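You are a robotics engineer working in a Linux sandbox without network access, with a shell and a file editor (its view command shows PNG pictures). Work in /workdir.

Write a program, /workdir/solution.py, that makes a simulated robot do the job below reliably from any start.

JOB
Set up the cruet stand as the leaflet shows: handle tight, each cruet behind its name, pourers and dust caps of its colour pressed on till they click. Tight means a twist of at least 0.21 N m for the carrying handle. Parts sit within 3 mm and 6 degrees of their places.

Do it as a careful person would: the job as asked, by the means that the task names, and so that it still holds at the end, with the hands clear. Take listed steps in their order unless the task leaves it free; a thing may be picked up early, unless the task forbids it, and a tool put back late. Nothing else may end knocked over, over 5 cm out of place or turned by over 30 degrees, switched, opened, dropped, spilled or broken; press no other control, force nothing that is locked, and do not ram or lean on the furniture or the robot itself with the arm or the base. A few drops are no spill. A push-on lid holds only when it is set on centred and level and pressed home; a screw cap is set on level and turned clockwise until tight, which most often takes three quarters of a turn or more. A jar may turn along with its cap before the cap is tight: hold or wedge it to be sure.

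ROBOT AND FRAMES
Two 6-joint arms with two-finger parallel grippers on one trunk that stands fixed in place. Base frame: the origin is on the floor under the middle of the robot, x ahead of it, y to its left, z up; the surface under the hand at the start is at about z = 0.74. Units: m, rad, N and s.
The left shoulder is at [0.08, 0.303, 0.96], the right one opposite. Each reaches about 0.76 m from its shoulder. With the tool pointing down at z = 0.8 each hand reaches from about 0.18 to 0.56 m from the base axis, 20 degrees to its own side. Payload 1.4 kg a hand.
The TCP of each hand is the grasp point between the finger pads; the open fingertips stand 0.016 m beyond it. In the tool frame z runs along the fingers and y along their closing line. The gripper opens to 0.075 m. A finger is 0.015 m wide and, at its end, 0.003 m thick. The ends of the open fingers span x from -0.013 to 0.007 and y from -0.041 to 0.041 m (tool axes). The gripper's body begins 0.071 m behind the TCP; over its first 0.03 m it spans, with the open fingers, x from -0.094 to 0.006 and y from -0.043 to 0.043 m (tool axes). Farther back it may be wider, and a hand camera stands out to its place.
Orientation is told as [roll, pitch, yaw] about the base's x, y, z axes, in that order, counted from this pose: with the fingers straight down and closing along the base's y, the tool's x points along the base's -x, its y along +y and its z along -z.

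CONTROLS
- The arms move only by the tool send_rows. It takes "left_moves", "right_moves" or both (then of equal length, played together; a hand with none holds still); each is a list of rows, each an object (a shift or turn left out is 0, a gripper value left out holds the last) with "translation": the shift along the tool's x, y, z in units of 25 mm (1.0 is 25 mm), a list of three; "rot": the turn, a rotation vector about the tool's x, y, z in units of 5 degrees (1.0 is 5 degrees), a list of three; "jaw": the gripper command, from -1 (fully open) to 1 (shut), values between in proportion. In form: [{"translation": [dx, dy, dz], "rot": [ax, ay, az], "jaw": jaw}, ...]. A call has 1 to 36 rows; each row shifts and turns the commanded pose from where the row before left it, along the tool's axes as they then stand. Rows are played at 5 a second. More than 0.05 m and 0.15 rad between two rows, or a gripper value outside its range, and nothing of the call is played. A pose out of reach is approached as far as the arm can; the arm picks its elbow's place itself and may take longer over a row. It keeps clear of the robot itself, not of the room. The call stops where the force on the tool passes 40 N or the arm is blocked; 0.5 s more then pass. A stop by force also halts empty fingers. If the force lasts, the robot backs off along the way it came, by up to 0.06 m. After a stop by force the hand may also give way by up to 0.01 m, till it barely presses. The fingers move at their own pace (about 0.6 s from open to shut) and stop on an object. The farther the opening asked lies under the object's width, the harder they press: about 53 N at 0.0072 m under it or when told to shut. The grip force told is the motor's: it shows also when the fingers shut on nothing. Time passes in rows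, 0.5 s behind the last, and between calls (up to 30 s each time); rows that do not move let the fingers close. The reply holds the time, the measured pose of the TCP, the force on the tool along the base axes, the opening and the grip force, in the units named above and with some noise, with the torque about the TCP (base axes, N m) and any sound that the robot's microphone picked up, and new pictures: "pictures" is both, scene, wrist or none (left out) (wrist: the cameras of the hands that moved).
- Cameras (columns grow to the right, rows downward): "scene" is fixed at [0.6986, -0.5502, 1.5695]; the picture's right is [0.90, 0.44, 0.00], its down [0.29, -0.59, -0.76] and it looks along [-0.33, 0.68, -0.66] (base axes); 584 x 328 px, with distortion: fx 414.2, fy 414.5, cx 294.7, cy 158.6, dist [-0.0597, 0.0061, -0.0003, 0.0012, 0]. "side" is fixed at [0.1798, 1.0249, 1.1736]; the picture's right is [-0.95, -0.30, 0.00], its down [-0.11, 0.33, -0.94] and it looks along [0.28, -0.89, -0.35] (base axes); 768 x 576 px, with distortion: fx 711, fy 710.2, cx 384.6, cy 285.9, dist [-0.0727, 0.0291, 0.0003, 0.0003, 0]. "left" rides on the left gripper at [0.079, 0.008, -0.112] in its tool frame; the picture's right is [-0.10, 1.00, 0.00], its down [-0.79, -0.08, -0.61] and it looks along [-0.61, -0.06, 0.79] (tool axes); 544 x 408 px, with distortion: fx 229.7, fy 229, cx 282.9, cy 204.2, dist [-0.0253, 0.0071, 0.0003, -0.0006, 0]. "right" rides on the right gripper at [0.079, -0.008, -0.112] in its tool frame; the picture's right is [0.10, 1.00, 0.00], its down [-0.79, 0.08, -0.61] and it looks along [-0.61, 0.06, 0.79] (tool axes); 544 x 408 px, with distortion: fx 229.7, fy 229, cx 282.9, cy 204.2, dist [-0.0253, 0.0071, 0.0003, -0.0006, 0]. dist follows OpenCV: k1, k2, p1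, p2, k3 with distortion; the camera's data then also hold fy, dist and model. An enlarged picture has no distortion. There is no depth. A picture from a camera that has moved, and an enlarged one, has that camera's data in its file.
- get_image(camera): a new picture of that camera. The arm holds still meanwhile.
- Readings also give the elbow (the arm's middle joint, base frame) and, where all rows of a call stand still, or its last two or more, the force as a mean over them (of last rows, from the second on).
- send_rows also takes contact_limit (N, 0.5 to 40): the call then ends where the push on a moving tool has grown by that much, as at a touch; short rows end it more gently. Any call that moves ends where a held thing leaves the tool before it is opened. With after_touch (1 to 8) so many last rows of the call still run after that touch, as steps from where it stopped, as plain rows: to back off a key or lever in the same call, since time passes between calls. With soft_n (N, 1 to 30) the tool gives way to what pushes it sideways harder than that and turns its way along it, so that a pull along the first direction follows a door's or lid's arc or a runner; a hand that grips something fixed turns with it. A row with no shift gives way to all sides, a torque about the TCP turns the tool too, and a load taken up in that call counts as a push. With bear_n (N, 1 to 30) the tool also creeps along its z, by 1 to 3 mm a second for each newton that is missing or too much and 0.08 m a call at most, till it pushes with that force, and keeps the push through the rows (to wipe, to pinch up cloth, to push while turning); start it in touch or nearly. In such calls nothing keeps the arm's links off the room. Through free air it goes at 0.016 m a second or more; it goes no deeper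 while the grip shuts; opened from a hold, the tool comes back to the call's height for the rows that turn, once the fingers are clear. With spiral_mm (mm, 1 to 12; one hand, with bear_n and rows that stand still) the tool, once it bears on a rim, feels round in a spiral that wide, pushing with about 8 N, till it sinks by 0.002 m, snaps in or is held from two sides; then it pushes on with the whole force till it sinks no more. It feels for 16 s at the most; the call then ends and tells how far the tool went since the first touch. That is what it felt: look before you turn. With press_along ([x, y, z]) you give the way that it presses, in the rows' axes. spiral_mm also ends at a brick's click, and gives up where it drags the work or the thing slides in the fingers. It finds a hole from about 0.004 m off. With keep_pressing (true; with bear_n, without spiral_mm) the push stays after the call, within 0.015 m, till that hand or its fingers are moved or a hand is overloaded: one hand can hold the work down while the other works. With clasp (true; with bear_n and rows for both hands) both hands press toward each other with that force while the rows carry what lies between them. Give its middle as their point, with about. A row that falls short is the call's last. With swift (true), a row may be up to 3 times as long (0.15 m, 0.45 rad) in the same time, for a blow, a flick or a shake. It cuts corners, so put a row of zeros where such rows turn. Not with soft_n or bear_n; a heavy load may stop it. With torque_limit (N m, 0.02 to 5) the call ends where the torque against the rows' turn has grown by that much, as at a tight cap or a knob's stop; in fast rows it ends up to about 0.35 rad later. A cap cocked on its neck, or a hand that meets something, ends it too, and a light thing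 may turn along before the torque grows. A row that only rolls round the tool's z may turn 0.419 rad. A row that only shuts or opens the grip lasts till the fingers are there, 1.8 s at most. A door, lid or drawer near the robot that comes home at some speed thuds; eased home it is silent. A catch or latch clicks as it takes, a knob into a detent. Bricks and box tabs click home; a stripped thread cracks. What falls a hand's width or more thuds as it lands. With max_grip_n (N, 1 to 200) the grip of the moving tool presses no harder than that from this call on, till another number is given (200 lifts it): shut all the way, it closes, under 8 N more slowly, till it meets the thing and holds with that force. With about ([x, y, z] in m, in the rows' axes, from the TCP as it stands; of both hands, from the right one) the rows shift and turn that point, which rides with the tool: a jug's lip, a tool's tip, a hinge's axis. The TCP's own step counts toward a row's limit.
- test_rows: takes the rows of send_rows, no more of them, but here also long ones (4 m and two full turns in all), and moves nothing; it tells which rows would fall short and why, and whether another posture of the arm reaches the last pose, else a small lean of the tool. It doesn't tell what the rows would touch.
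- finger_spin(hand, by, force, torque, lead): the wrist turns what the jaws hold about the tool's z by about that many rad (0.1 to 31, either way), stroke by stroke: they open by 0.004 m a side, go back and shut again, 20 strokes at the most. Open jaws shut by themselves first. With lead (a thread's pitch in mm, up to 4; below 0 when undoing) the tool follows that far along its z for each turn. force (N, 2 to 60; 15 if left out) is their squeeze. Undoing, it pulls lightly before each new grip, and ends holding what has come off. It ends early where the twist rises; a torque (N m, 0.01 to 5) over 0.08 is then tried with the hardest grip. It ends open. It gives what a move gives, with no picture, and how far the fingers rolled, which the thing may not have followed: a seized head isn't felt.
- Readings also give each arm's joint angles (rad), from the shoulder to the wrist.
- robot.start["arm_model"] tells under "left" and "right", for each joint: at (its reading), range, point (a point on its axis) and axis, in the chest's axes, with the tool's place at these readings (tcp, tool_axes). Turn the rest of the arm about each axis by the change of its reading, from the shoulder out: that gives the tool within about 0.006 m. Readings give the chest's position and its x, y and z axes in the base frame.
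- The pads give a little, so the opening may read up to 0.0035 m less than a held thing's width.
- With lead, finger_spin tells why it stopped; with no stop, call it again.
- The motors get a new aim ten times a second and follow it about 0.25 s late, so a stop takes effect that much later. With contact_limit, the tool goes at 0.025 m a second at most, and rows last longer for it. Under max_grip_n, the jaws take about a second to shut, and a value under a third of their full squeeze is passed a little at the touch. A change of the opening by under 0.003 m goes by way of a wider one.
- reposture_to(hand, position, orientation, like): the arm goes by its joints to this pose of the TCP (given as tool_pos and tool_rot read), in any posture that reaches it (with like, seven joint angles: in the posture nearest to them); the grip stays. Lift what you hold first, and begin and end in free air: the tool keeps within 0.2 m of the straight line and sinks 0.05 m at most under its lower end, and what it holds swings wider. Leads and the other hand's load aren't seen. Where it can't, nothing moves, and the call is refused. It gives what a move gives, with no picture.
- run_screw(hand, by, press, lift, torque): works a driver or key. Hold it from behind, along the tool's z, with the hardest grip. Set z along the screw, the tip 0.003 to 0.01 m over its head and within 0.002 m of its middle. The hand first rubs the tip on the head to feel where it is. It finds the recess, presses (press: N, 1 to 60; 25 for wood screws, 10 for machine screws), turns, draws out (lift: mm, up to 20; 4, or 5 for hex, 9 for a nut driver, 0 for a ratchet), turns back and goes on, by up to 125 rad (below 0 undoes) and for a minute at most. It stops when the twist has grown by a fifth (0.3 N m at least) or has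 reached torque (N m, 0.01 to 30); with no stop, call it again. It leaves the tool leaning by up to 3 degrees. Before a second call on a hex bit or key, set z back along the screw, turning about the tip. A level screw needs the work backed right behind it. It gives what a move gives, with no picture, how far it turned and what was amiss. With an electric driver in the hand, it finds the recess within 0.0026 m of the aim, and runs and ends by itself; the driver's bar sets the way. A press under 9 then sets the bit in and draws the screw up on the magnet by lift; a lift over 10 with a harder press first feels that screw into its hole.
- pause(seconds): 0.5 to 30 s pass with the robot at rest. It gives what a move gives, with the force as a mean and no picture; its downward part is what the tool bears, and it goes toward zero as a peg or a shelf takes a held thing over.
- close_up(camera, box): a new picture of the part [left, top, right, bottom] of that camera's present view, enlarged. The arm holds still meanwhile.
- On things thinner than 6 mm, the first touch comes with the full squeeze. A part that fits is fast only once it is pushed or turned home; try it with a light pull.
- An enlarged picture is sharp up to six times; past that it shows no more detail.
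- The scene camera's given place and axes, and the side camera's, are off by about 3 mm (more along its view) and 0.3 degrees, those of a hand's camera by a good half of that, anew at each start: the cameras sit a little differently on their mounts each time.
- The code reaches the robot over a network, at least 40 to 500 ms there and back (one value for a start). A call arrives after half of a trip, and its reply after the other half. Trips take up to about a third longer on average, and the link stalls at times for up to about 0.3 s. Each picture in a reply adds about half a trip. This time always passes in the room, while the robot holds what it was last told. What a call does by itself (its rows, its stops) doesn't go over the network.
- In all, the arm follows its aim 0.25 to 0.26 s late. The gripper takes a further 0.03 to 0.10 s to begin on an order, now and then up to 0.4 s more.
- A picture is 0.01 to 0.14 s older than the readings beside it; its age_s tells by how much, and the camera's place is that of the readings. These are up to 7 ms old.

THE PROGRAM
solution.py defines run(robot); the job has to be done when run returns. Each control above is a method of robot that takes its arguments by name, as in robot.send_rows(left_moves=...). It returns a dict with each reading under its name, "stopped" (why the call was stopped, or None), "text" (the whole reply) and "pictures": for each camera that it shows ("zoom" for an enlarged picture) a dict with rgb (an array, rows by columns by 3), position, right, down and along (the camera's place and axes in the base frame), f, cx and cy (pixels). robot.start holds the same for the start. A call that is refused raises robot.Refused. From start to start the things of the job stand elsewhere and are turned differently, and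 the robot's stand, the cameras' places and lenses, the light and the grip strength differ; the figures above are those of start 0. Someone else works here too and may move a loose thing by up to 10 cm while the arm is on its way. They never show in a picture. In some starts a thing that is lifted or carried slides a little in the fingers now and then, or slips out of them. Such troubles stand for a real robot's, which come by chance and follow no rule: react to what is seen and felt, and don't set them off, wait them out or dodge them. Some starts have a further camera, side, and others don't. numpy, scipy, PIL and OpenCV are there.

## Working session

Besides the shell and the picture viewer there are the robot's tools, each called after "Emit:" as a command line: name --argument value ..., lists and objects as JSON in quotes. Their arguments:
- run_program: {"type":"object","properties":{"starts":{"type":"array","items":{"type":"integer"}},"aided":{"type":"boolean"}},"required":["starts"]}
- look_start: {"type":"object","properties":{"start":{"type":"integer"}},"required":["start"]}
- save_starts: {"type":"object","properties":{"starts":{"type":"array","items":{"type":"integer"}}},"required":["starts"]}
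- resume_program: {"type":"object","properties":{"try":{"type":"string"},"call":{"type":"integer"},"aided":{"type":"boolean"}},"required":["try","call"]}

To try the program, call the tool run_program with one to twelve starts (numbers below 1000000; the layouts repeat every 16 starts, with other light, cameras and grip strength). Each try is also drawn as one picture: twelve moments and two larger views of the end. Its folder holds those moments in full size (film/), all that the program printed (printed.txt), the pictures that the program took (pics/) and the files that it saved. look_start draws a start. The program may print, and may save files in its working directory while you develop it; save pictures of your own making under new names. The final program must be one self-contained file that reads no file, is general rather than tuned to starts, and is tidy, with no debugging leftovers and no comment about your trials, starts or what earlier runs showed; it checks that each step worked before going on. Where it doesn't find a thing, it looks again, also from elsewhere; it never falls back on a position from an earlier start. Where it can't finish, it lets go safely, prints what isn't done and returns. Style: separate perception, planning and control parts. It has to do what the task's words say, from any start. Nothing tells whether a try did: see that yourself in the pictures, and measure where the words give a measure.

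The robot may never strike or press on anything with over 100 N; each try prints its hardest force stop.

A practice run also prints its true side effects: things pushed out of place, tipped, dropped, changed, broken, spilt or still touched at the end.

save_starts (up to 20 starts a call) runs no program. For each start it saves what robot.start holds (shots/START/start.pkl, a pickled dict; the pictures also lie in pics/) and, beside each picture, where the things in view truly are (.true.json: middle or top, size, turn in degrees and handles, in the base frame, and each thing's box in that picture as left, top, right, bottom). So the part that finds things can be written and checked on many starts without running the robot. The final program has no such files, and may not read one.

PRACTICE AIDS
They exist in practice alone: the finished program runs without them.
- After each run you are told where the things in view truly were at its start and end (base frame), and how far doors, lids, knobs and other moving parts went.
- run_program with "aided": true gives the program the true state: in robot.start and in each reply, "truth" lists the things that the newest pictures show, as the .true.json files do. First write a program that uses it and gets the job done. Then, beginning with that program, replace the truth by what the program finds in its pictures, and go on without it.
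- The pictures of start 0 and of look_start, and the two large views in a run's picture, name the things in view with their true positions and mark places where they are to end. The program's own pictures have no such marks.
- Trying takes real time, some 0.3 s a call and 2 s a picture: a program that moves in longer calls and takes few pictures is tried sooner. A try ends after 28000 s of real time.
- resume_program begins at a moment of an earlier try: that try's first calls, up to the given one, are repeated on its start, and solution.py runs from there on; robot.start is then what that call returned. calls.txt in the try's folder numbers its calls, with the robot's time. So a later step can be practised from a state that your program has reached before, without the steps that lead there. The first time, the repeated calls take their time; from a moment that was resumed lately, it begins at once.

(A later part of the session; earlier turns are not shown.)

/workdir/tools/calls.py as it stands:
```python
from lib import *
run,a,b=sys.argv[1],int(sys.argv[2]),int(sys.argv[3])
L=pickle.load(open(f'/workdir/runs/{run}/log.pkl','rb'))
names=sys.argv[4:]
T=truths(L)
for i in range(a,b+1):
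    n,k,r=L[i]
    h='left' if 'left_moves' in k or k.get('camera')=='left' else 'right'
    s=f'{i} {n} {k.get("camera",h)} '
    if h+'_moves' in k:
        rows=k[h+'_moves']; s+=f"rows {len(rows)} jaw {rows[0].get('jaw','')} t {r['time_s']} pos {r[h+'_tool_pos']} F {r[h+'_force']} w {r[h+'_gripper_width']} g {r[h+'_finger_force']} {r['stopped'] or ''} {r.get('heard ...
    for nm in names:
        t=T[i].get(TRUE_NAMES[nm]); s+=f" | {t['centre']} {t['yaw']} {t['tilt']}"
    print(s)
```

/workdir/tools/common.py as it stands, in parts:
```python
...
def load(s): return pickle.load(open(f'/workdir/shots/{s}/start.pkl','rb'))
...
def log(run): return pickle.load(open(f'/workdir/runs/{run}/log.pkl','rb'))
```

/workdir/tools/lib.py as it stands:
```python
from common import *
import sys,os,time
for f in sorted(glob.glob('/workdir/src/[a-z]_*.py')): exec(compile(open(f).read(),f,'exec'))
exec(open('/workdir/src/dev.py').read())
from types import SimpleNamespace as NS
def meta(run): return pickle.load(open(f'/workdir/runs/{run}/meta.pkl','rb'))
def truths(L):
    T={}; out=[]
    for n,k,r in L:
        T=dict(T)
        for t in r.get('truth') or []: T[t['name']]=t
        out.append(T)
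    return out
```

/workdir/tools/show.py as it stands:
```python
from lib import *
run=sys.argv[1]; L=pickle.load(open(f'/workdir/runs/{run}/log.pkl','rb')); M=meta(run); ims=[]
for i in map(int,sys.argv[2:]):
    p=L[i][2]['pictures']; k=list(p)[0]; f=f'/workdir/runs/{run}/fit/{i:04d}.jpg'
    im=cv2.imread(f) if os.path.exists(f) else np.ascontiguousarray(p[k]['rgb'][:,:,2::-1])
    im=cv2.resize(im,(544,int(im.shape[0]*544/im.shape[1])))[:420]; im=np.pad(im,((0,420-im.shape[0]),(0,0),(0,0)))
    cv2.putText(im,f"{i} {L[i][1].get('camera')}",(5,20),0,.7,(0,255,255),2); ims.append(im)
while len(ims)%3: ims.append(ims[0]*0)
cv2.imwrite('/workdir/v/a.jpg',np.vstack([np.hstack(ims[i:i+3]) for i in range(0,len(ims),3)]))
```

Emit:
run_program --starts '[48,49,50,51,52,53,54,55,56,57,58,63]' --aided true

```text
start 48: the program ran to its end; ended at 899 s after 641 calls; force stops 0; side effects: none; picture: runs/016_start48/film.png
truly, at the start (base frame, m): marble base middle [0.461, 0.498, 0.787], turned 145.0 degrees; walnut guard middle [0.45, 0.211, 0.746], turned -122.0 degrees; oil cruet middle [0.56, 0.168, 0.804], turned -105.0 degrees; vinegar cruet middle [0.463, 0.348, 0.804], turned -157.0 degrees; carrying handle middle [0.502, -0.039, 0.806], turned -124.0 degrees; green pourer middle [0.535, 0.011, 0.783], turned -124.0 degrees; green dust cap middle [0.381, -0.004, 0.751], turned -64.0 degrees; red pourer middle [0.568, 0.06, 0.783], turned -124.0 degrees; red dust cap middle [0.301, -0.086, 0.751], turned -112.0 degrees; peg block middle [0.534, 0.01, 0.754], turned -124.0 degrees
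truly, at the end (base frame, m): marble base middle [0.46, 0.496, 0.787], turned 144.0 degrees; walnut guard middle [0.455, 0.488, 0.816], turned 144.0 degrees; oil cruet middle [0.492, 0.461, 0.82], turned 68.0 degrees; vinegar cruet middle [0.416, 0.516, 0.82], turned 70.0 degrees; carrying handle middle [0.455, 0.488, 0.882], turned -171.0 degrees; green pourer middle [0.492, 0.461, 0.899], turned -31.0 degrees; green dust cap middle [0.492, 0.461, 0.927], turned 76.0 degrees; red pourer middle [0.416, 0.516, 0.899], turned 104.0 degrees; red dust cap middle [0.416, 0.516, 0.927], turned 113.0 degrees; long dark slat middle [0.325, -0.448, 0.749], turned -90.0 degrees; green name slat middle [0.38, -0.448, 0.749], turned -90.0 degrees; long dark slat middle [0.435, -0.448, 0.749], turned -90.0 degrees; long dark slat middle [0.49, -0.448, 0.749], turned -90.0 degrees; long pale slat middle [0.545, -0.448, 0.749], turned -90.0 degrees; peg block middle [0.532, 0.012, 0.754], turned -125.0 degrees
handle: the held thing left the tool (deliberate)
handle: the handle has been put down anew
green cruet: the held thing left the tool (deliberate)
red cruet: the held thing left the tool (deliberate)
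red pourer: the held thing left the tool (deliberate)
green cap: the held thing left the tool (deliberate)
The cruet stand is set up.

start 49: the program ran to its end; ended at 891 s after 541 calls; force stops 0; side effects: none; picture: runs/016_start49/film.png
truly, at the start (base frame, m): marble base middle [0.399, 0.166, 0.787], turned 47.0 degrees; walnut guard middle [0.376, -0.017, 0.746], turned -168.0 degrees; oil cruet middle [0.557, 0.09, 0.804], turned -79.0 degrees; vinegar cruet middle [0.569, 0.206, 0.804], turned -50.0 degrees; carrying handle middle [0.507, -0.267, 0.806], turned -115.0 degrees; green pourer middle [0.533, -0.212, 0.783], turned -115.0 degrees; green dust cap middle [0.42, -0.142, 0.751], turned -15.0 degrees; red pourer middle [0.557, -0.16, 0.783], turned -115.0 degrees; red dust cap middle [0.386, -0.222, 0.751], turned -103.0 degrees; peg block middle [0.532, -0.214, 0.754], turned -115.0 degrees; long dark slat middle [0.325, -0.548, 0.749], turned -90.0 degrees
truly, at the end (base frame, m): marble base middle [0.392, 0.169, 0.787], turned 42.0 degrees; walnut guard middle [0.386, 0.175, 0.816], turned -138.0 degrees; vinegar cruet middle [0.421, 0.207, 0.82], turned -61.0 degrees; carrying handle middle [0.386, 0.176, 0.882], turned 146.0 degrees; green pourer middle [0.532, -0.212, 0.783], turned -115.0 degrees; green dust cap middle [0.42, -0.142, 0.751], turned -15.0 degrees; red pourer middle [0.421, 0.207, 0.899], turned -124.0 degrees; red dust cap middle [0.421, 0.207, 0.927], turned -84.0 degrees; peg block middle [0.531, -0.214, 0.754], turned -115.0 degrees; long dark slat middle [0.325, -0.548, 0.749], turned -90.0 degrees; green name slat middle [0.38, -0.548, 0.749], turned -90.0 degrees; long dark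 slat middle [0.435, -0.548, 0.749], turned -90.0 degrees
handle: the handle has slid in the fingers
handle: the held thing left the tool (deliberate)
handle: the handle has been put down anew
green cruet: the held thing left the tool (deliberate)
green cruet: the green cruet has been put down anew
green cruet: the green cruet is not where it was
green cruet: stopped in row 2 (right hand): the held thing left the tool; the commanded pose is now the measured one
Not done: green cruet, green pourer, green cap.

start 50: the program ran to its end; ended at 1047 s after 636 calls; force stops 0; side effects: none; picture: runs/016_start50/film.png
truly, at the start (base frame, m): marble base middle [0.4, 0.064, 0.787], turned -90.0 degrees; walnut guard middle [0.28, 0.22, 0.746], turned -173.0 degrees; oil cruet middle [0.478, 0.227, 0.804], turned -35.0 degrees; vinegar cruet middle [0.289, 0.3, 0.804], turned 173.0 degrees; carrying handle middle [0.451, -0.207, 0.806], turned -93.0 degrees; green pourer middle [0.455, -0.148, 0.783], turned -93.0 degrees; green dust cap middle [0.306, 0.008, 0.751], turned -60.0 degrees; red pourer middle [0.458, -0.09, 0.783], turned -93.0 degrees; red dust cap middle [0.303, -0.106, 0.751], turned -87.0 degrees; long dark slat middle [0.275, -0.498, 0.749], turned -90.0 degrees; green name slat middle [0.33, -0.498, 0.749], turned -90.0 degrees; long dark slat middle [0.385, -0.498, 0.749], turned -90.0 degrees; long dark slat middle [0.44, -0.498, 0.749], turned -90.0 degrees; long pale slat middle [0.495, -0.498, 0.749], turned -90.0 degrees; floor board middle [0.275, -0.723, 0.747], turned -90.0 degrees; floor board middle [0.337, -0.723, 0.747], turned -90.0 degrees
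truly, at the end (base frame, m): marble base middle [0.4, 0.064, 0.787], turned -90.0 degrees; walnut guard middle [0.409, 0.064, 0.816], turned 91.0 degrees; oil cruet middle [0.409, 0.111, 0.82], turned -117.0 degrees; vinegar cruet middle [0.409, 0.017, 0.82], turned 131.0 degrees; carrying handle middle [0.409, 0.064, 0.882], turned -11.0 degrees; green pourer middle [0.409, 0.111, 0.899], turned 173.0 degrees; green dust cap middle [0.409, 0.111, 0.927], turned -18.0 degrees; red pourer middle [0.409, 0.017, 0.899], turned -5.0 degrees; red dust cap middle [0.409, 0.017, 0.927], turned 13.0 degrees; peg block middle [0.454, -0.148, 0.754], turned -94.0 degrees; long dark slat middle [0.275, -0.498, 0.749], turned -90.0 degrees; green name slat middle [0.33, -0.498, 0.749], turned -90.0 degrees; long dark slat middle [0.385, -0.498, 0.749], turned -90.0 degrees; long dark slat middle [0.44, -0.498, 0.749], turned -90.0 degrees; leaflet middle [0.643, 0.117, 0.873], turned -93.0 degrees; long pale slat middle [0.495, -0.498, 0.749], turned -90.0 degrees
red cruet: the held thing left the tool (deliberate)
green pourer: the held thing left the tool (deliberate)
green cap: the held thing left the tool (deliberate)
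The cruet stand is set up.

start 51: the program ran to its end; ended at 778 s after 644 calls; force stops 0; side effects: none; picture: runs/016_start51/film.png
truly, at the start (base frame, m): marble base middle [0.492, 0.035, 0.787], turned 84.0 degrees; walnut guard middle [0.367, 0.075, 0.746], turned 75.0 degrees; oil cruet middle [0.658, 0.215, 0.804], turned 160.0 degrees; vinegar cruet middle [0.567, 0.243, 0.804], turned -116.0 degrees; carrying handle middle [0.529, -0.28, 0.806], turned -101.0 degrees; green pourer middle [0.54, -0.221, 0.783], turned -101.0 degrees; green dust cap middle [0.432, -0.083, 0.751], turned -87.0 degrees; red pourer middle [0.55, -0.164, 0.783], turned -101.0 degrees; red dust cap middle [0.345, -0.215, 0.751], turned -130.0 degrees; peg block middle [0.539, -0.223, 0.754], turned -101.0 degrees; leaflet middle [0.717, -0.096, 0.873], turned -92.0 degrees; long dark slat middle [0.325, -0.548, 0.749], turned -90.0 degrees; green name slat middle [0.38, -0.548, 0.749], turned -90.0 degrees; long dark slat middle [0.435, -0.548, 0.749], turned -90.0 degrees; long dark slat middle [0.49, -0.548, 0.749], turned -90.0 degrees
truly, at the end (base frame, m): marble base middle [0.492, 0.035, 0.787], turned 84.0 degrees; walnut guard middle [0.483, 0.037, 0.816], turned 85.0 degrees; oil cruet middle [0.477, -0.01, 0.82], turned 85.0 degrees; vinegar cruet middle [0.487, 0.083, 0.82], turned -35.0 degrees; carrying handle middle [0.569, -0.251, 0.767], turned 163.0 degrees; green pourer middle [0.477, -0.01, 0.899], turned -29.0 degrees; green dust cap middle [0.477, -0.01, 0.927], turned -26.0 degrees; red pourer middle [0.487, 0.083, 0.899], turned -159.0 degrees; red dust cap middle [0.487, 0.083, 0.927], turned -139.0 degrees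; peg block middle [0.537, -0.223, 0.754], turned -101.0 degrees; long dark slat middle [0.325, -0.548, 0.749], turned -90.0 degrees; green name slat middle [0.38, -0.548, 0.749], turned -90.0 degrees; long dark slat middle [0.435, -0.548, 0.749], turned -90.0 degrees
guard: stopped in row 3 (left hand): the held thing left the tool; the commanded pose is now the measured one
handle: the held thing left the tool (deliberate)
red cruet: the held thing left the tool (deliberate)
red pourer: the held thing left the tool (deliberate)
red pourer: the red pourer has been put down anew
red pourer: stopped in row 3 (right hand): the arm was blocked; the commanded pose is now the measured one
green cap: the held thing left the tool (deliberate)
red cap: something has been moved
red cap: something has been moved
red cap: the held thing left the tool (deliberate)
Not done: handle.

start 52: the program ran to its end; ended at 1807 s after 1009 calls; force stops 0; side effects: none; picture: runs/016_start52/film.png
truly, at the start (base frame, m): marble base middle [0.269, 0.062, 0.787], turned 169.0 degrees; walnut guard middle [0.238, -0.159, 0.746], turned 65.0 degrees; oil cruet middle [0.436, 0.039, 0.804], turned -7.0 degrees; vinegar cruet middle [0.43, 0.157, 0.804], turned -85.0 degrees; carrying handle middle [0.42, -0.293, 0.806], turned -109.0 degrees; green pourer middle [0.439, -0.236, 0.783], turned -109.0 degrees; green dust cap middle [0.338, -0.06, 0.751], turned -118.0 degrees; red pourer middle [0.458, -0.181, 0.783], turned -109.0 degrees; red dust cap middle [0.329, -0.225, 0.751], turned -121.0 degrees; peg block middle [0.438, -0.238, 0.754], turned -109.0 degrees; long dark slat middle [0.335, -0.548, 0.749], turned -90.0 degrees; green name slat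 middle [0.28, -0.548, 0.749], turned -90.0 degrees; leaflet middle [0.611, 0.14, 0.873], turned -87.0 degrees; long dark slat middle [0.39, -0.548, 0.749], turned -90.0 degrees; long dark slat middle [0.225, -0.548, 0.749], turned -90.0 degrees; long pale slat middle [0.445, -0.548, 0.749], turned -90.0 degrees
truly, at the end (base frame, m): marble base middle [0.269, 0.061, 0.787], turned 170.0 degrees; walnut guard middle [0.268, 0.053, 0.816], turned -10.0 degrees; oil cruet middle [0.315, 0.045, 0.82], turned 45.0 degrees; vinegar cruet middle [0.222, 0.061, 0.82], turned -126.0 degrees; carrying handle middle [0.268, 0.053, 0.882], turned -6.0 degrees; green pourer middle [0.315, 0.045, 0.899], turned -82.0 degrees; green dust cap middle [0.315, 0.045, 0.927], turned 123.0 degrees; red pourer middle [0.222, 0.061, 0.899], turned 133.0 degrees; red dust cap middle [0.222, 0.061, 0.927], turned -60.0 degrees; peg block middle [0.438, -0.241, 0.754], turned -110.0 degrees; leaflet middle [0.612, 0.14, 0.873], turned -87.0 degrees; green name slat middle [0.28, -0.548, 0.749], turned -90.0 degrees; long dark slat middle [0.225, -0.548, 0.749], turned -90.0 degrees; long dark slat middle [0.335, -0.548, 0.749], turned -90.0 degrees; long dark slat middle [0.39, -0.548, 0.749], turned -90.0 degrees; long pale slat middle [0.445, -0.548, 0.749], turned -90.0 degrees
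green cruet: the held thing left the tool (deliberate)
green cruet: the green cruet has been put down anew
green cruet: stopped in row 8 (left hand): the held thing left the tool; the commanded pose is now the measured one
red cruet: the red cruet has slid in the fingers
red cruet: the held thing left the tool (deliberate)
red pourer: the held thing left the tool (deliberate)
green cap: the held thing left the tool (deliberate)
green cap: the green cap does not go in
green cap: the green cap does not go in
green cap: stopped in row 1 (right hand): the held thing left the tool; the commanded pose is now the measured one
green cap: the green cap does not go in
green cap: the green cap does not go in
The cruet stand is set up.

start 53: the program ran to its end; ended at 1057 s after 657 calls; force stops 0; side effects: none; picture: runs/016_start53/film.png
truly, at the start (base frame, m): marble base middle [0.406, -0.073, 0.787], turned 91.0 degrees; walnut guard middle [0.42, 0.242, 0.746], turned -66.0 degrees; oil cruet middle [0.544, 0.213, 0.804], turned 168.0 degrees; vinegar cruet middle [0.538, 0.334, 0.804], turned 161.0 degrees; carrying handle middle [0.579, -0.288, 0.806], turned -80.0 degrees; green pourer middle [0.569, -0.229, 0.783], turned -80.0 degrees; green dust cap middle [0.483, -0.155, 0.751], turned 79.0 degrees; red pourer middle [0.559, -0.172, 0.783], turned -80.0 degrees; red dust cap middle [0.547, -0.078, 0.751], turned 128.0 degrees; peg block middle [0.569, -0.231, 0.754], turned -80.0 degrees; long dark slat middle [0.375, -0.548, 0.749], turned -90.0 degrees; green name slat middle [0.43, -0.548, 0.749], turned -90.0 degrees; long dark slat middle [0.485, -0.548, 0.749], turned -90.0 degrees; long dark slat middle [0.54, -0.548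, 0.749], turned -90.0 degrees
truly, at the end (base frame, m): marble base middle [0.405, -0.072, 0.787], turned 91.0 degrees; walnut guard middle [0.396, -0.072, 0.816], turned -90.0 degrees; oil cruet middle [0.396, -0.119, 0.82], turned 23.0 degrees; vinegar cruet middle [0.396, -0.026, 0.82], turned 44.0 degrees; carrying handle middle [0.396, -0.073, 0.882], turned -60.0 degrees; green pourer middle [0.396, -0.119, 0.899], turned 11.0 degrees; green dust cap middle [0.396, -0.119, 0.927], turned 81.0 degrees; red pourer middle [0.396, -0.026, 0.899], turned -60.0 degrees; red dust cap middle [0.396, -0.026, 0.927], turned 109.0 degrees; peg block middle [0.567, -0.232, 0.754], turned -79.0 degrees; long dark slat middle [0.375, -0.548, 0.749], turned -90.0 degrees; green name slat middle [0.43, -0.548, 0.749], turned -90.0 degrees
guard: the held thing left the tool (deliberate)
guard: something has been moved
handle: the held thing left the tool (deliberate)
green cruet: the held thing left the tool (deliberate)
green cruet: the right hand has no free way
red cruet: the held thing left the tool (deliberate)
red cruet: the red cruet has been put down anew
red cap: the held thing left the tool (deliberate)
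The cruet stand is set up.

start 54: the program ran to its end; ended at 142 s after 81 calls; force stops 0; side effects: none; picture: runs/016_start54/film.png
truly, at the start (base frame, m): marble base middle [0.407, 0.118, 0.787], turned -84.0 degrees; walnut guard middle [0.275, 0.263, 0.746], turned -86.0 degrees; oil cruet middle [0.464, 0.301, 0.804], turned -49.0 degrees; vinegar cruet middle [0.402, 0.389, 0.804], turned -53.0 degrees; carrying handle middle [0.431, -0.182, 0.806], turned -108.0 degrees; green pourer middle [0.45, -0.125, 0.783], turned -108.0 degrees; green dust cap middle [0.264, -0.051, 0.751], turned -60.0 degrees; red pourer middle [0.467, -0.07, 0.783], turned -108.0 degrees; red dust cap middle [0.233, 0.001, 0.751], turned -67.0 degrees; green name slat middle [0.28, -0.448, 0.749], turned -90.0 degrees; long dark slat middle [0.335, -0.448, 0.749], turned -90.0 degrees; long dark slat middle [0.225, -0.448, 0.749], turned -90.0 degrees; long dark slat middle [0.39, -0.448, 0.749], turned -90.0 degrees; long pale slat middle [0.445, -0.448, 0.749], turned -90.0 degrees; long dark slat middle [0.5, -0.448, 0.749], turned -90.0 degrees; floor board middle [0.287, -0.673, 0.747], turned -90.0 degrees
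truly, at the end (base frame, m): marble base middle [0.407, 0.118, 0.787], turned -84.0 degrees; walnut guard middle [0.383, 0.145, 0.789], turned -90.0 degrees; oil cruet middle [0.464, 0.301, 0.804], turned -49.0 degrees; vinegar cruet middle [0.402, 0.389, 0.804], turned -53.0 degrees; carrying handle middle [0.431, -0.182, 0.806], turned -108.0 degrees; green pourer middle [0.45, -0.125, 0.783], turned -108.0 degrees; green dust cap middle [0.264, -0.051, 0.751], turned -60.0 degrees; red pourer middle [0.467, -0.07, 0.783], turned -108.0 degrees; red dust cap middle [0.233, 0.001, 0.751], turned -67.0 degrees; peg block middle [0.449, -0.127, 0.754], turned -108.0 degrees; green name slat middle [0.28, -0.448, 0.749], turned -90.0 degrees; long dark slat middle [0.335, -0.448, 0.749], turned -90.0 degrees; long dark slat middle [0.225, -0.448, 0.749], turned -90.0 degrees; long dark slat middle [0.39, -0.448, 0.749], turned -90.0 degrees; long pale slat middle [0.445, -0.448, 0.749], turned -90.0 degrees; leaflet middle [0.619, 0.13, 0.873], turned -90.0 degrees
guard: the held thing left the tool (deliberate)
Not done: guard, handle, green cruet, red cruet, green pourer, red pourer, green cap, red cap.

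start 55: the program ran to its end; ended at 904 s after 650 calls; force stops 0; side effects: none; picture: runs/016_start55/film.png
truly, at the start (base frame, m): marble base middle [0.442, 0.072, 0.787], turned -18.0 degrees; walnut guard middle [0.283, 0.021, 0.746], turned 99.0 degrees; oil cruet middle [0.474, 0.234, 0.804], turned -123.0 degrees; vinegar cruet middle [0.55, 0.295, 0.804], turned 109.0 degrees; carrying handle middle [0.465, -0.195, 0.806], turned -105.0 degrees; green pourer middle [0.481, -0.137, 0.783], turned -105.0 degrees; green dust cap middle [0.355, -0.086, 0.751], turned -81.0 degrees; red pourer middle [0.496, -0.081, 0.783], turned -105.0 degrees; red dust cap middle [0.308, -0.164, 0.751], turned -129.0 degrees; long dark slat middle [0.275, -0.498, 0.749], turned -90.0 degrees; green name slat middle [0.33, -0.498, 0.749], turned -90.0 degrees; long dark slat middle [0.385, -0.498, 0.749], turned -90.0 degrees; long dark slat middle [0.44, -0.498, 0.749], turned -90.0 degrees; long pale slat middle [0.495, -0.498, 0.749], turned -90.0 degrees; floor board middle [0.275, -0.723, 0.747], turned -90.0 degrees; floor board middle [0.337, -0.723, 0.747], turned -90.0 degrees
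truly, at the end (base frame, m): marble base middle [0.442, 0.072, 0.787], turned -18.0 degrees; walnut guard middle [0.445, 0.081, 0.816], turned 161.0 degrees; oil cruet middle [0.4, 0.096, 0.82], turned -44.0 degrees; vinegar cruet middle [0.489, 0.066, 0.82], turned 89.0 degrees; carrying handle middle [0.445, 0.081, 0.882], turned -36.0 degrees; green pourer middle [0.4, 0.096, 0.899], turned 147.0 degrees; green dust cap middle [0.4, 0.096, 0.927], turned 71.0 degrees; red pourer middle [0.489, 0.066, 0.899], turned 64.0 degrees; red dust cap middle [0.489, 0.066, 0.927], turned -30.0 degrees; peg block middle [0.479, -0.139, 0.754], turned -105.0 degrees; long dark slat middle [0.275, -0.498, 0.749], turned -90.0 degrees; green name slat middle [0.33, -0.498, 0.749], turned -90.0 degrees; long dark slat middle [0.385, -0.498, 0.749], turned -90.0 degrees; long dark slat middle [0.44, -0.498, 0.749], turned -90.0 degrees; long pale slat middle [0.495, -0.498, 0.749], turned -90.0 degrees
green cruet: the held thing left the tool (deliberate)
green pourer: the held thing left the tool (deliberate)
red pourer: the held thing left the tool (deliberate)
red pourer: the red pourer has been put down anew
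green cap: the held thing left the tool (deliberate)
The cruet stand is set up.

start 56: the program ran to its end; ended at 810 s after 561 calls; force stops 0; side effects: none; picture: runs/016_start56/film.png
truly, at the start (base frame, m): marble base middle [0.299, 0.046, 0.787], turned -82.0 degrees; walnut guard middle [0.286, 0.307, 0.746], turned -69.0 degrees; oil cruet middle [0.439, 0.262, 0.804], turned -167.0 degrees; vinegar cruet middle [0.512, 0.377, 0.804], turned -122.0 degrees; carrying handle middle [0.44, -0.114, 0.806], turned -91.0 degrees; green pourer middle [0.441, -0.054, 0.783], turned -91.0 degrees; green dust cap middle [0.33, -0.089, 0.751], turned -168.0 degrees; red pourer middle [0.442, 0.004, 0.783], turned -91.0 degrees; red dust cap middle [0.291, -0.149, 0.751], turned 104.0 degrees; peg block middle [0.441, -0.056, 0.754], turned -91.0 degrees; leaflet middle [0.6, 0.07, 0.873], turned -93.0 degrees; green name slat middle [0.28, -0.498, 0.749], turned -90.0 degrees; long dark slat middle [0.335, -0.498, 0.749], turned -90.0 degrees; long dark slat middle [0.225, -0.498, 0.749], turned -90.0 degrees; long dark slat middle [0.39, -0.498, 0.749], turned -90.0 degrees; long pale slat middle [0.445, -0.498, 0.749], turned -90.0 degrees
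truly, at the end (base frame, m): marble base middle [0.299, 0.046, 0.787], turned -82.0 degrees; walnut guard middle [0.308, 0.047, 0.816], turned -82.0 degrees; oil cruet middle [0.3, 0.094, 0.82], turned 111.0 degrees; vinegar cruet middle [0.314, 0.0, 0.82], turned 107.0 degrees; carrying handle middle [0.308, 0.047, 0.882], turned -71.0 degrees; green pourer middle [0.45, -0.057, 0.789], turned -92.0 degrees; green dust cap middle [0.33, -0.089, 0.751], turned -168.0 degrees; red pourer middle [0.314, 0.0, 0.899], turned -8.0 degrees; red dust cap middle [0.314, 0.0, 0.927], turned 31.0 degrees; peg block middle [0.44, -0.054, 0.754], turned -92.0 degrees; green name slat middle [0.28, -0.498, 0.749], turned -90.0 degrees; long dark slat middle [0.335, -0.498, 0.749], turned -90.0 degrees; leaflet middle [0.602, 0.069, 0.873], turned -93.0 degrees; long dark slat middle [0.225, -0.498, 0.749], turned -90.0 degrees; long dark slat middle [0.39, -0.498, 0.749], turned -90.0 degrees; long pale slat middle [0.445, -0.498, 0.749], turned -90.0 degrees
handle: the held thing left the tool (deliberate)
red cruet: the held thing left the tool (deliberate)
green pourer: the held thing left the tool (deliberate)
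red pourer: the held thing left the tool (deliberate)
red pourer: the red pourer has been put down anew
Not done: green pourer, green cap.

start 57: the program ran to its end; ended at 850 s after 603 calls; force stops 0; side effects: none; picture: runs/016_start57/film.png
truly, at the start (base frame, m): marble base middle [0.441, 0.074, 0.787], turned 120.0 degrees; walnut guard middle [0.299, 0.177, 0.746], turned 80.0 degrees; oil cruet middle [0.413, 0.256, 0.804], turned -18.0 degrees; vinegar cruet middle [0.402, 0.401, 0.804], turned -148.0 degrees; carrying handle middle [0.455, -0.212, 0.806], turned -85.0 degrees; green pourer middle [0.45, -0.152, 0.783], turned -85.0 degrees; green dust cap middle [0.337, -0.067, 0.751], turned -100.0 degrees; red pourer middle [0.445, -0.094, 0.783], turned -85.0 degrees; red dust cap middle [0.233, -0.058, 0.751], turned -29.0 degrees; peg block middle [0.45, -0.154, 0.754], turned -85.0 degrees; leaflet middle [0.66, 0.149, 0.873], turned -95.0 degrees; green name slat middle [0.33, -0.498, 0.749], turned -90.0 degrees; long dark slat middle [0.275, -0.498, 0.749], turned -90.0 degrees
truly, at the end (base frame, m): marble base middle [0.441, 0.074, 0.787], turned 120.0 degrees; walnut guard middle [0.433, 0.069, 0.816], turned 120.0 degrees; oil cruet middle [0.455, 0.029, 0.82], turned -7.0 degrees; vinegar cruet middle [0.409, 0.111, 0.82], turned 47.0 degrees; carrying handle middle [0.433, 0.07, 0.882], turned -11.0 degrees; green pourer middle [0.455, 0.029, 0.899], turned -18.0 degrees; green dust cap middle [0.455, 0.029, 0.927], turned -139.0 degrees; red pourer middle [0.409, 0.111, 0.899], turned -125.0 degrees; red dust cap middle [0.409, 0.111, 0.927], turned 102.0 degrees; peg block middle [0.449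, -0.155, 0.754], turned -85.0 degrees; long dark slat middle [0.275, -0.498, 0.749], turned -90.0 degrees; green name slat middle [0.33, -0.498, 0.749], turned -90.0 degrees; long dark slat middle [0.385, -0.498, 0.749], turned -90.0 degrees; long dark slat middle [0.44, -0.498, 0.749], turned -90.0 degrees; leaflet middle [0.66, 0.149, 0.873], turned -95.0 degrees; long pale slat middle [0.495, -0.498, 0.749], turned -90.0 degrees
green cruet: the held thing left the tool (deliberate)
green cruet: the green cruet does not show in the hand
red cruet: the held thing left the tool (deliberate)
green pourer: the held thing left the tool (deliberate)
The cruet stand is set up.

start 58: the program ran to its end; ended at 1842 s after 1396 calls; force stops 0; side effects: none; picture: runs/016_start58/film.png
truly, at the start (base frame, m): marble base middle [0.462, 0.058, 0.787], turned 131.0 degrees; walnut guard middle [0.297, 0.221, 0.746], turned -89.0 degrees; oil cruet middle [0.424, 0.249, 0.804], turned -30.0 degrees; vinegar cruet middle [0.548, 0.351, 0.804], turned 78.0 degrees; carrying handle middle [0.441, -0.233, 0.806], turned -89.0 degrees; green pourer middle [0.439, -0.173, 0.783], turned -89.0 degrees; green dust cap middle [0.298, -0.045, 0.751], turned -43.0 degrees; red pourer middle [0.438, -0.115, 0.783], turned -89.0 degrees; red dust cap middle [0.497, -0.136, 0.751], turned -1.0 degrees; peg block middle [0.439, -0.175, 0.754], turned -89.0 degrees; leaflet middle [0.679, 0.088, 0.873], turned -90.0 degrees; long dark slat middle [0.275, -0.498, 0.749], turned -90.0 degrees; green name slat middle [0.33, -0.498, 0.749], turned -90.0 degrees; long dark slat middle [0.385, -0.498, 0.749], turned -90.0 degrees; long dark slat middle [0.44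, -0.498, 0.749], turned -90.0 degrees
truly, at the end (base frame, m): marble base middle [0.462, 0.058, 0.787], turned 131.0 degrees; walnut guard middle [0.455, 0.052, 0.816], turned 131.0 degrees; oil cruet middle [0.486, 0.016, 0.82], turned -12.0 degrees; vinegar cruet middle [0.424, 0.088, 0.82], turned 43.0 degrees; carrying handle middle [0.455, 0.052, 0.882], turned -111.0 degrees; green pourer middle [0.435, -0.161, 0.789], turned -102.0 degrees; green dust cap middle [0.298, -0.045, 0.751], turned -43.0 degrees; red pourer middle [0.424, 0.088, 0.899], turned 176.0 degrees; red dust cap middle [0.424, 0.088, 0.927], turned 148.0 degrees; peg block middle [0.438, -0.174, 0.754], turned -88.0 degrees; long dark slat middle [0.275, -0.498, 0.749], turned -90.0 degrees; green name slat middle [0.33, -0.498, 0.749], turned -90.0 degrees; long dark slat middle [0.385, -0.498, 0.749], turned -90.0 degrees; long dark slat middle [0.44, -0.498, 0.749], turned -90.0 degrees; long pale slat middle [0.495, -0.498, 0.749], turned -90.0 degrees; leaflet middle [0.679, 0.088, 0.873], turned -90.0 degrees
guard: the held thing left the tool (deliberate)
handle: the held thing left the tool (deliberate)
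green cruet: the held thing left the tool (deliberate)
red cruet: the held thing left the tool (deliberate)
green pourer: the held thing left the tool (deliberate)
green pourer: the green pourer is not where it was
green pourer: the green pourer is not where it was
green pourer: the green pourer is not where it was
green pourer: the green pourer is not where it was
green pourer: the green pourer is not where it was
green pourer: the green pourer is not where it was
green pourer: the green pourer is not where it was
green pourer: the green pourer is not where it was
green pourer: the green pourer is not where it was
green pourer: the green pourer is not where it was
red pourer: the held thing left the tool (deliberate)
red pourer: the red pourer has been put down anew
red cap: the held thing left the tool (deliberate)
red cap: the red cap is not where it was
red cap: the red cap has been put down anew
red cap: stopped in row 3 (right hand): the arm was blocked; the commanded pose is now the measured one
red cap: stopped in row 3 (right hand): the arm was blocked; the commanded pose is now the measured one
red cap: stopped in row 3 (right hand): the arm was blocked; the commanded pose is now the measured one
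Not done: green pourer, green cap, red cap.

start 63: the program ran to its end; ended at 1684 s after 926 calls; force stops 0; side effects: none; picture: runs/016_start63/film.png
truly, at the start (base frame, m): marble base middle [0.512, 0.073, 0.787], turned 159.0 degrees; walnut guard middle [0.349, 0.009, 0.746], turned -91.0 degrees; oil cruet middle [0.512, 0.241, 0.804], turned -61.0 degrees; vinegar cruet middle [0.504, 0.312, 0.804], turned -94.0 degrees; carrying handle middle [0.539, -0.241, 0.806], turned -110.0 degrees; green pourer middle [0.559, -0.184, 0.783], turned -110.0 degrees; green dust cap middle [0.56, -0.029, 0.751], turned -128.0 degrees; red pourer middle [0.578, -0.129, 0.783], turned -110.0 degrees; red dust cap middle [0.472, -0.192, 0.751], turned -118.0 degrees; long dark slat middle [0.375, -0.498, 0.749], turned -90.0 degrees; green name slat middle [0.43, -0.498, 0.749], turned -90.0 degrees; long dark slat middle [0.485, -0.498, 0.749], turned -90.0 degrees; floor board middle [0.375, -0.723, 0.747], turned -90.0 degrees; long dark slat middle [0.54, -0.498, 0.749], turned -90.0 degrees; floor board middle [0.437, -0.723, 0.747], turned -90.0 degrees; long pale slat middle [0.595, -0.498, 0.749], turned -90.0 degrees
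truly, at the end (base frame, m): marble base middle [0.512, 0.073, 0.787], turned 159.0 degrees; walnut guard middle [0.509, 0.064, 0.816], turned -21.0 degrees; oil cruet middle [0.552, 0.047, 0.82], turned 24.0 degrees; vinegar cruet middle [0.465, 0.08, 0.82], turned 162.0 degrees; carrying handle middle [0.509, 0.064, 0.882], turned -46.0 degrees; green pourer middle [0.552, 0.047, 0.899], turned -98.0 degrees; green dust cap middle [0.56, -0.029, 0.751], turned -128.0 degrees; red pourer middle [0.465, 0.08, 0.899], turned -177.0 degrees; red dust cap middle [0.465, 0.08, 0.927], turned 171.0 degrees; peg block middle [0.557, -0.186, 0.754], turned -110.0 degrees; long dark slat middle [0.375, -0.498, 0.749], turned -90.0 degrees; green name slat middle [0.43, -0.498, 0.749], turned -90.0 degrees; long dark slat middle [0.485, -0.498, 0.749], turned -90.0 degrees
guard: the held thing left the tool (deliberate)
guard: stopped in row 1 (left hand): the held thing left the tool; the commanded pose is now the measured one
green cruet: the held thing left the tool (deliberate)
green cruet: the left hand has no free way
red cruet: the red cruet has slid in the fingers
red cruet: the held thing left the tool (deliberate)
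green pourer: the held thing left the tool (deliberate)
green pourer: the green pourer has slid in the fingers
green pourer: something has been moved
green pourer: the green pourer is not where it was
green pourer: the green pourer is not where it was
green pourer: stopped in row 3 (right hand): the arm was blocked; the commanded pose is now the measured one
red pourer: the held thing left the tool (deliberate)
red cap: the held thing left the tool (deliberate)
red cap: the red cap has slid in the fingers
Not done: green pourer, green cap.
```

```bash
cd /workdir; for d in runs/016_start*; do echo "== ${d#runs/}"; grep -h 'DROPPED\|GIVEN UP' $d/dbg.txt | sed 's/from \[[^]]*\]//; s/DROPPED //' | cut -c1-90 | tr '\n' ';'; echo; done
```

```text
== 016_start48
[86] handle  to [0.443, 0.092, 0.753] -122.0 86 ;[276] green cruet  to [0.558, 0.168, 0.804] -105.0 0 ;[354] red cruet  to [0.422, 0.374, 0.804] -164.0 0 ;[476] red pourer  to [0.543, 0.15, 0.754] 178.0 90 ;[549] green cap  to [0.397, 0.061, 0.751] -56.0 0 ;
== 016_start49
[114] handle  to [0.521, -0.358, 0.753] 88.0 86 thud;[293] green cruet  to [0.307, 0.04, 0.762] -77.0 90 ;[413] GIVEN UP green cruet [0.403, -0.068, 0.022] -111.0 90;
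== 016_start50
[306] red cruet  to [0.322, 0.212, 0.762] 166.0 90 thud;[426] green pourer  to [0.206, -0.177, 0.754] 11.0 90 ;[534] green cap  to [0.321, 0.026, 0.751] -50.0 0 ;
== 016_start51
[109] handle  to [0.57, -0.251, 0.767] 162.0 103 ;[174] GIVEN UP handle [0.57, -0.251, 0.767] 162.0 103;[243] red cruet  to [0.567, 0.243, 0.804] -116.0 0 ;[365] red pourer  to [0.597, -0.071, 0.754] -52.0 90 ;[496] green cap  to [0.425, -0.045, 0.751] -91.0 0 thud;[590] red cap  to [0.383, -0.127, 0.751] -123.0 0 thud;
== 016_start52
[210] green cruet  to [0.493, 0.042, 0.786] -50.0 63 ;[378] red cruet  to [0.318, 0.206, 0.804] -86.0 0 ;[555] red pourer  to [0.42, -0.086, 0.754] -53.0 90 ;[631] green cap  to [0.333, -0.09, 0.747] 46.0 90 thud;
== 016_start53
[46] guard  to [0.414, 0.149, 0.746] -73.0 0 ;[137] handle  to [0.507, -0.201, 0.8] -41.0 0 ;[295] green cruet  to [0.483, 0.081, 0.762] 136.0 90 ;[378] red cruet  to [0.548, 0.134, 0.762] -134.0 90 ;[603] red cap  to [0.546, -0.078, 0.751] 128.0 0 ;
== 016_start54
[43] guard  to [0.383, 0.145, 0.789] -90.0 46 ;[79] GIVEN UP guard [0.383, 0.145, 0.789] -90.0 46;
== 016_start55
[241] green cruet  to [0.393, 0.207, 0.804] -132.0 0 ;[373] green pourer  to [0.356, -0.068, 0.759] -94.0 68 ;[445] red pourer  to [0.56, -0.019, 0.756] -69.0 79 ;[552] green cap  to [0.355, -0.098, 0.747] -126.0 90 snap;
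== 016_start56
[84] handle  to [0.381, -0.035, 0.8] -54.0 0 thud;[268] red cruet  to [0.354, 0.139, 0.762] -164.0 90 ;[354] green pourer  to [0.45, -0.056, 0.789] -92.0 28 ;[411] GIVEN UP green pourer [0.45, -0.056, 0.789] -92.0 28;[428] red pourer  to [0.386, -0.082, 0.759] 175.0 68 thud;
== 016_start57
[224] green cruet  to [0.417, 0.241, 0.804] -16.0 0 ;[340] red cruet  to [0.4, 0.326, 0.804] -163.0 0 thud;[417] green pourer  to [0.366, -0.098, 0.754] 96.0 90 ;
== 016_start58
[45] guard  to [0.295, 0.222, 0.746] -89.0 0 ;[119] handle  to [0.445, -0.207, 0.828] -81.0 0 ;[330] green cruet  to [0.44, 0.209, 0.804] -32.0 0 ;[419] red cruet  to [0.533, 0.326, 0.804] 73.0 0 thud;[513] green pourer  to [0.435, -0.163, 0.789] -104.0 27 ;[948] GIVEN UP green pourer [0.435, -0.163, 0.789] -104.0 27;[970] red pourer  to [0.412, -0.015, 0.754] 1.0 90 ;[1084] red cap  to [0.546, -0.158, 0.747] 115.0 90 ;[1390] GIVEN UP red cap [0.424, 0.088, 0.927] 148.0 0;
== 016_start63
[45] guard  to [0.393, 0.023, 0.746] -72.0 0 ;[361] green cruet  to [0.453, 0.178, 0.762] -85.0 90 thud;[481] red cruet  to [0.482, 0.31, 0.804] -97.0 0 ;[565] green pourer  to [0.548, -0.155, 0.799] -108.0 0 ;[737] GIVEN UP green pourer [0.552, 0.047, 0.899] -98.0 0;[756] red pourer  to [0.563, -0.113, 0.799] -110.0 0 ;[838] red cap  to [0.464, -0.088, 0.751] -111.0 0 thud;
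```

```bash
cd /workdir/tools; for r in 51 58 63; do grep -n 'blocked' ../runs/016_start$r/dbg.txt | cut -c1-60; done; awk -F'[][]' '$2>=640 && $2<=740' ../runs/016_start63/dbg.txt | grep -v '   fit' | cut -c1-190 | tail -32
```

```text
307:[440] SETBACK stopped in row 3 (right hand): the arm was
799:[1193] SETBACK stopped in row 3 (right hand): the arm wa
803:[1201] SETBACK stopped in row 3 (right hand): the arm wa
807:[1209] SETBACK stopped in row 3 (right hand): the arm wa
326:[688] SETBACK stopped in row 3 (right hand): the arm was
[646] recover False
[653] notice_moves -> ['green pourer']
[657] choose green pourer ['left'] [([0.562, -0.157, 0.768], 0)]
[658] find_again -> green pourer  [ 0.56 -0.16  0.77] lean 0 err [ 11.2 -10.2 -15.8]
[658] pick green pourer right tilt 1.05 width 0.027600000000000003 cost 2.27
[661] notice_moves -> []
[672] pick -> w 0.0262
[677] bring_over -> green pourer off [-7.1 -2.  55.4] turn [-0.8  0.9 -0. ] fast False TRUE ([-2.3, 6.2, 54.0], 1, -98.0) 
[685] enter -> green pourer off [ 0.2 -1.2  8.5] turn [ 0.2 -0.6 -0. ] fast False TRUE ([-0.6, 0.6, 10.0], 2, -98.0) 
[687] press -> 8 0 F [0.5, 0.7, 6.5]  green pourer off [ 2.6 -1.1 -2.8] turn [ 0.8 -0.7 -0. ] fast False TRUE ([0.4, -0.4, 1.0], 2, -98.0)
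[688] SETBACK stopped in row 3 (right hand): the arm was blocked; the commanded pose is now the measured one
[688] recover True
[695] notice_moves -> ['green pourer']
[699] choose green pourer ['side', 'left'] [([0.431, -0.399, 0.754], 90), ([0.431, -0.384, 0.754], 90), ([0.433, -0.369, 0.754], 90), ([0.433, -0.384, 0.754], 90)]
[701] find_again -> green pourer LOST [ 0.43 -0.38  0.75] lean 90 err [-120.6 -446.3 -145.1]
[707] choose green pourer ['right', 'side'] [([0.428, -0.429, 0.754], 90), ([0.426, -0.399, 0.754], 90)]
[709] choose green pourer ['right', 'side'] [([0.428, -0.529, 0.754], 90), ([0.436, -0.5, 0.754], 90)]
[711] find_again -> green pourer LOST [ 0.44 -0.5   0.75] lean 90 err [-119.9 -561.  -145.1]
[717] choose green pourer ['side'] [([0.431, -0.447, 0.754], 90), ([0.433, -0.417, 0.754], 90)]
[718] choose green pourer ['left'] [([0.429, -0.501, 0.754], 90), ([0.422, -0.53, 0.754], 90)]
[719] find_again -> green pourer LOST [ 0.43 -0.5   0.75] lean 90 err [-126.4 -562.5 -145.1]
[725] choose green pourer ['side', 'right'] [([0.429, -0.535, 0.754], 90), ([0.434, -0.505, 0.754], 90)]
[727] choose green pourer ['side'] [([0.43, -0.437, 0.754], 90), ([0.431, -0.407, 0.754], 90)]
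[728] find_again -> green pourer LOST [ 0.43 -0.44  0.75] lean 90 err [-121.3 -469.  -145.1]
[734] choose green pourer ['side', 'right'] [([0.43, -0.537, 0.754], 90), ([0.437, -0.508, 0.754], 90)]
[736] choose green pourer ['side'] [([0.43, -0.436, 0.754], 90), ([0.431, -0.406, 0.754], 90)]
[737] find_again -> green pourer LOST [ 0.43 -0.41  0.75] lean 90 err [-121.3 -468.2 -145.1]
[737] mount -> 
[737] GIVEN UP green pourer [0.552, 0.047, 0.899] -98.0 0
[737] mount ===== red pourer
[737] pick red pourer right tilt 0.60 width 0.027600000000000003 cost 0.43
[740] notice_moves -> ['green pourer']
```

```bash
cd /workdir/tools; python calls.py 016_start63 683 692 'green pourer' | cut -c1-250; python calls.py 016_start51 436 443 'red pourer' | cut -c1-250;  awk -F'[][]' '$2>=1175 && $2<=1260' ../runs/016_start58/dbg.txt | grep -v '   fit' | cut -c1-190 | head -24; python - <<'E'
from lib import *
L=pickle.load(open('/workdir/runs/016_start63/log.pkl','rb')); print(L[688][2]['text'][:900]); print(L[688][1]); print(L[687][1])
E
python show.py 016_start63 692 693 694 695 696 698
```

```text
683 send_rows right rows 1 jaw  t 1260.3 pos [0.5562, 0.0442, 0.9198] F [-7.3, -1.7, -0.3] w 0.0262 g 51.8   | [0.552, 0.049, 0.923] -98.0 2
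684 send_rows right rows 1 jaw  t 1261.8 pos [0.5577, 0.0432, 0.9152] F [-7.3, -1.3, -1.3] w 0.0262 g 51.7   | [0.554, 0.048, 0.919] -98.0 2
685 send_rows right rows 3 jaw  t 1263.5 pos [0.5569, 0.0431, 0.9059] F [-3.1, -1.6, 0.4] w 0.0262 g 52.4   | [0.553, 0.047, 0.909] -98.0 2
686 send_rows right rows 3 jaw  t 1265.2 pos [0.5577, 0.043, 0.8984] F [-0.1, 0.0, 0.7] w 0.0262 g 51.7   | [0.554, 0.047, 0.902] -98.0 2
687 send_rows right rows 3 jaw  t 1266.8 pos [0.5571, 0.041, 0.8946] F [0.5, 0.7, 6.5] w 0.0262 g 51.9   | [0.554, 0.046, 0.9] -98.0 2
688 send_rows right rows 3 jaw  t 1268.9 pos [0.5585, 0.042, 0.8961] F [-0.2, 0.0, 0.5] w 0.0262 g 52.1 stopped in row 3 (right hand): the arm was blocked; the commanded pose is now the measured one snap | [0.555, 0.046, 0.899] -98.0 1
689 send_rows right rows 2 jaw  t 1270.5 pos [0.5592, 0.0414, 0.8965] F [5.0, 1.3, -0.1] w 0.0262 g 51.5   | [0.556, 0.045, 0.899] -99.0 2
690 send_rows right rows 1 jaw -0.05600000000000005 t 1272.0 pos [0.5583, 0.041, 0.8946] F [1.9, 2.1, 0.1] w 0.0403 g 0.1   | [0.552, 0.047, 0.899] -98.0 0
691 send_rows right rows 6 jaw  t 1274.4 pos [0.5532, 0.016, 0.9265] F [0.6, 0.6, -2.0] w 0.0403 g 0.0   | [0.552, 0.047, 0.899] -98.0 0
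692 get_image scene  | [0.552, 0.047, 0.899] -98.0 0
436 send_rows right rows 1 jaw  t 540.1 pos [0.4861, 0.073, 0.9072] F [-4.1, -2.6, 0.0] w 0.0264 g 56.1   | [0.486, 0.083, 0.917] -160.0 1
437 send_rows right rows 1 jaw  t 541.0 pos [0.4868, 0.0727, 0.9091] F [2.4, 2.3, -1.3] w 0.0264 g 56.1   | [0.487, 0.083, 0.918] -160.0 1
438 send_rows right rows 3 jaw  t 542.2 pos [0.4876, 0.0728, 0.9002] F [-2.1, -2.0, 1.7] w 0.0264 g 56.3   | [0.488, 0.083, 0.91] -160.0 1
439 send_rows right rows 4 jaw  t 543.6 pos [0.4866, 0.0742, 0.8901] F [1.1, -0.2, 1.1] w 0.0264 g 56.2   | [0.488, 0.083, 0.9] -160.0 1
440 send_rows right rows 3 jaw  t 545.4 pos [0.4883, 0.0754, 0.8935] F [0.3, 0.5, 0.2] w 0.0264 g 56.2 stopped in row 3 (right hand): the arm was blocked; the commanded pose is now the measured one  | [0.489, 0.084, 0.904] -160.0 2
441 send_rows right rows 2 jaw  t 546.4 pos [0.4865, 0.0743, 0.8903] F [1.1, -0.2, -0.5] w 0.0264 g 56.3   | [0.488, 0.083, 0.9] -160.0 1
442 send_rows right rows 1 jaw -0.05600000000000005 t 547.4 pos [0.4857, 0.0733, 0.8887] F [0.1, 0.0, -1.1] w 0.0394 g 0.0   | [0.487, 0.083, 0.9] -159.0 0
443 send_rows right rows 6 jaw  t 549.3 pos [0.4621, 0.0571, 0.9218] F [2.4, 2.7, -1.8] w 0.0394 g 0.1   | [0.487, 0.083, 0.9] -159.0 0
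[1177] bring_over -> red cap off [-6.3  3.3 29.6] turn [-0.5 -1.2  0. ] fast False TRUE ([-6.0, -0.0, 29.0], 1, 149.0) 
[1190] enter -> red cap off [-0.4 -0.6  6.9] turn [ 1.2 -1.5  0. ] fast False TRUE ([-0.0, -0.0, 7.0], 2, 150.0) 
[1192] press -> 8 0 F [1.2, 1.1, 7.1]  red cap off [-1.  -0.9 -1.8] turn [ 0.2 -0.1 -0. ] fast False TRUE ([-0.0, -0.0, 1.0], 0, 150.0)
[1193] SETBACK stopped in row 3 (right hand): the arm was blocked; the commanded pose is now the measured one
[1193] recover False
[1198] notice_moves -> ['green pourer leaflet']
[1200] press -> 8 0 F [1.7, 0.3, 6.9]  red cap off [-3.5  0.1 -4. ] turn [ 0.1 -0.1 -0. ] fast False TRUE ([-0.0, -0.0, 0.0], 0, 148.0)
[1201] SETBACK stopped in row 3 (right hand): the arm was blocked; the commanded pose is now the measured one
[1201] recover False
[1206] notice_moves -> ['green pourer leaflet']
[1208] press -> 8 0 F [1.8, 1.1, 6.8]  red cap off [-3.5  0.9 -3.8] turn [ 0.7 -0.5 -0. ] fast False TRUE ([-0.0, -0.0, 0.0], 0, 146.0)
[1209] SETBACK stopped in row 3 (right hand): the arm was blocked; the commanded pose is now the measured one
[1209] recover True
[1216] notice_moves -> ['green pourer leaflet', 'red cap']
[1220] choose red cap ['right', 'side'] [([0.428, 0.089, 0.917], 0)]
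[1222] find_again -> red cap  [0.43 0.09 0.92] lean 0 err [3.9 1.9 0.6]
[1222] pick red cap left tilt 0.30 width 0.015 cost 0.18
[1226] notice_moves -> ['green pourer']
[1234] pick -> w 0.0135
[1236] press -> 8 0 F [-0.2, -0.8, 7.1]  red cap off [-1.5 -1.3 -1.1] turn [ 0.2 -0.2 -0. ] fast False TRUE ([-0.0, -0.0, 0.0], 0, 145.0)
[1237] press -> 13 0 F [1.5, -1.1, 13.0]  red cap off [-1.8 -0.9 -2.5] turn [ 0.2 -0.2 -0. ] fast False TRUE ([-0.0, -0.0, 0.0], 0, 145.0)
[1238] press -> 18 2 F [0.1, 1.0, 16.7]  red cap off [-2.2 -0.7 -3.2] turn [ 0.2 -0.1 -0. ] fast False TRUE ([-0.0, -0.0, 0.0], 0, 146.0)
[1239] press -> 24 3 F [0.6, 0.5, 23.4]  red cap off [-3.9  0.7 -5.6] turn [ 0.  -0.5  0. ] fast False TRUE ([-0.0, -0.0, 0.0], 0, 146.0)
[1241] confirm_entry -> red cap off [-0.2  0.1 -0.4] turn [ 0.5  0.1 -0. ] fast False TRUE ([-0.1, 0.0, 0.0], 0, 146.0) 
time_s: 1268.9
left_tool_pos: [0.4634, 0.2207, 0.9934]
left_tool_rot: [0.176, -1.021, -1.224]
left_force: [0.8, 0.1, 0.4]
left_moment: [-0.02, 0.03, 0.01]
left_gripper_width: 0.0372
left_finger_force: 0.1
left_joint angles: [-0.061, 0.089, 0.0, 1.916, 0.468, 0.716, -0.869]
left_elbow: [0.1031, 0.3031, 1.223]
right_tool_pos: [0.5585, 0.042, 0.8961]
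right_tool_rot: [0.124, -1.047, 1.276]
right_force: [-0.2, 0.0, 0.5]
right_moment: [0.21, -0.05, -0.01]
right_gripper_width: 0.0262
right_finger_force: 52.1
right_joint angles: [0.428, 0.932, 0.0, 1.068, 0.377, 0.757, -0.578]
right_elbow: [0.271, -0.2041, 1.117]
right joints allow a turn about the tool's z of: [2.618, -1.396]
chest position: [-0.0001, -0.0, 0.9601]
chest axes: [[1.0, 0.0, 0.0], [0.0, 1.0, 0.0], [0.0, 0.0, 1.0]]
heard: snap
stops so far: 1
stopped in row 3 (right hand): the arm was blocked; the commanded pose is now the measured
{'right_moves': [{'translation': [0.8691906060164967, 0.1063316623689392, 0.17917445134422394], 'rot': [-0.05076227877734321, 0.6205578213563023, 0.46347835002980703]}, {'translation': [0.8602580176071484, 0.10403713376489154, 0.18988886136096506], 'rot': [-0.059753460068727345, 0.6308333953031451, 0.44976638290746296]}, {'translation': [0.0, 0.0, 0.0], 'rot': [0.0, 0.0, 0.0]}]}
{'right_moves': [{'translation': [1.1106809004761642, 0.2502792492204886, 0.1491608722480664], 'rot': [-0.09516104277491222, 0.7920282800832401, 0.7387081888600957]}, {'translation': [1.100896642669732, 0.23539470872394386, 0.16643498256224465], 'rot': [-0.10588052147913374, 0.8106881199214149, 0.7169475350702218]}, {'translation': [0.0, 0.0, 0.0], 'rot': [0.0, 0.0, 0.0]}]}
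```

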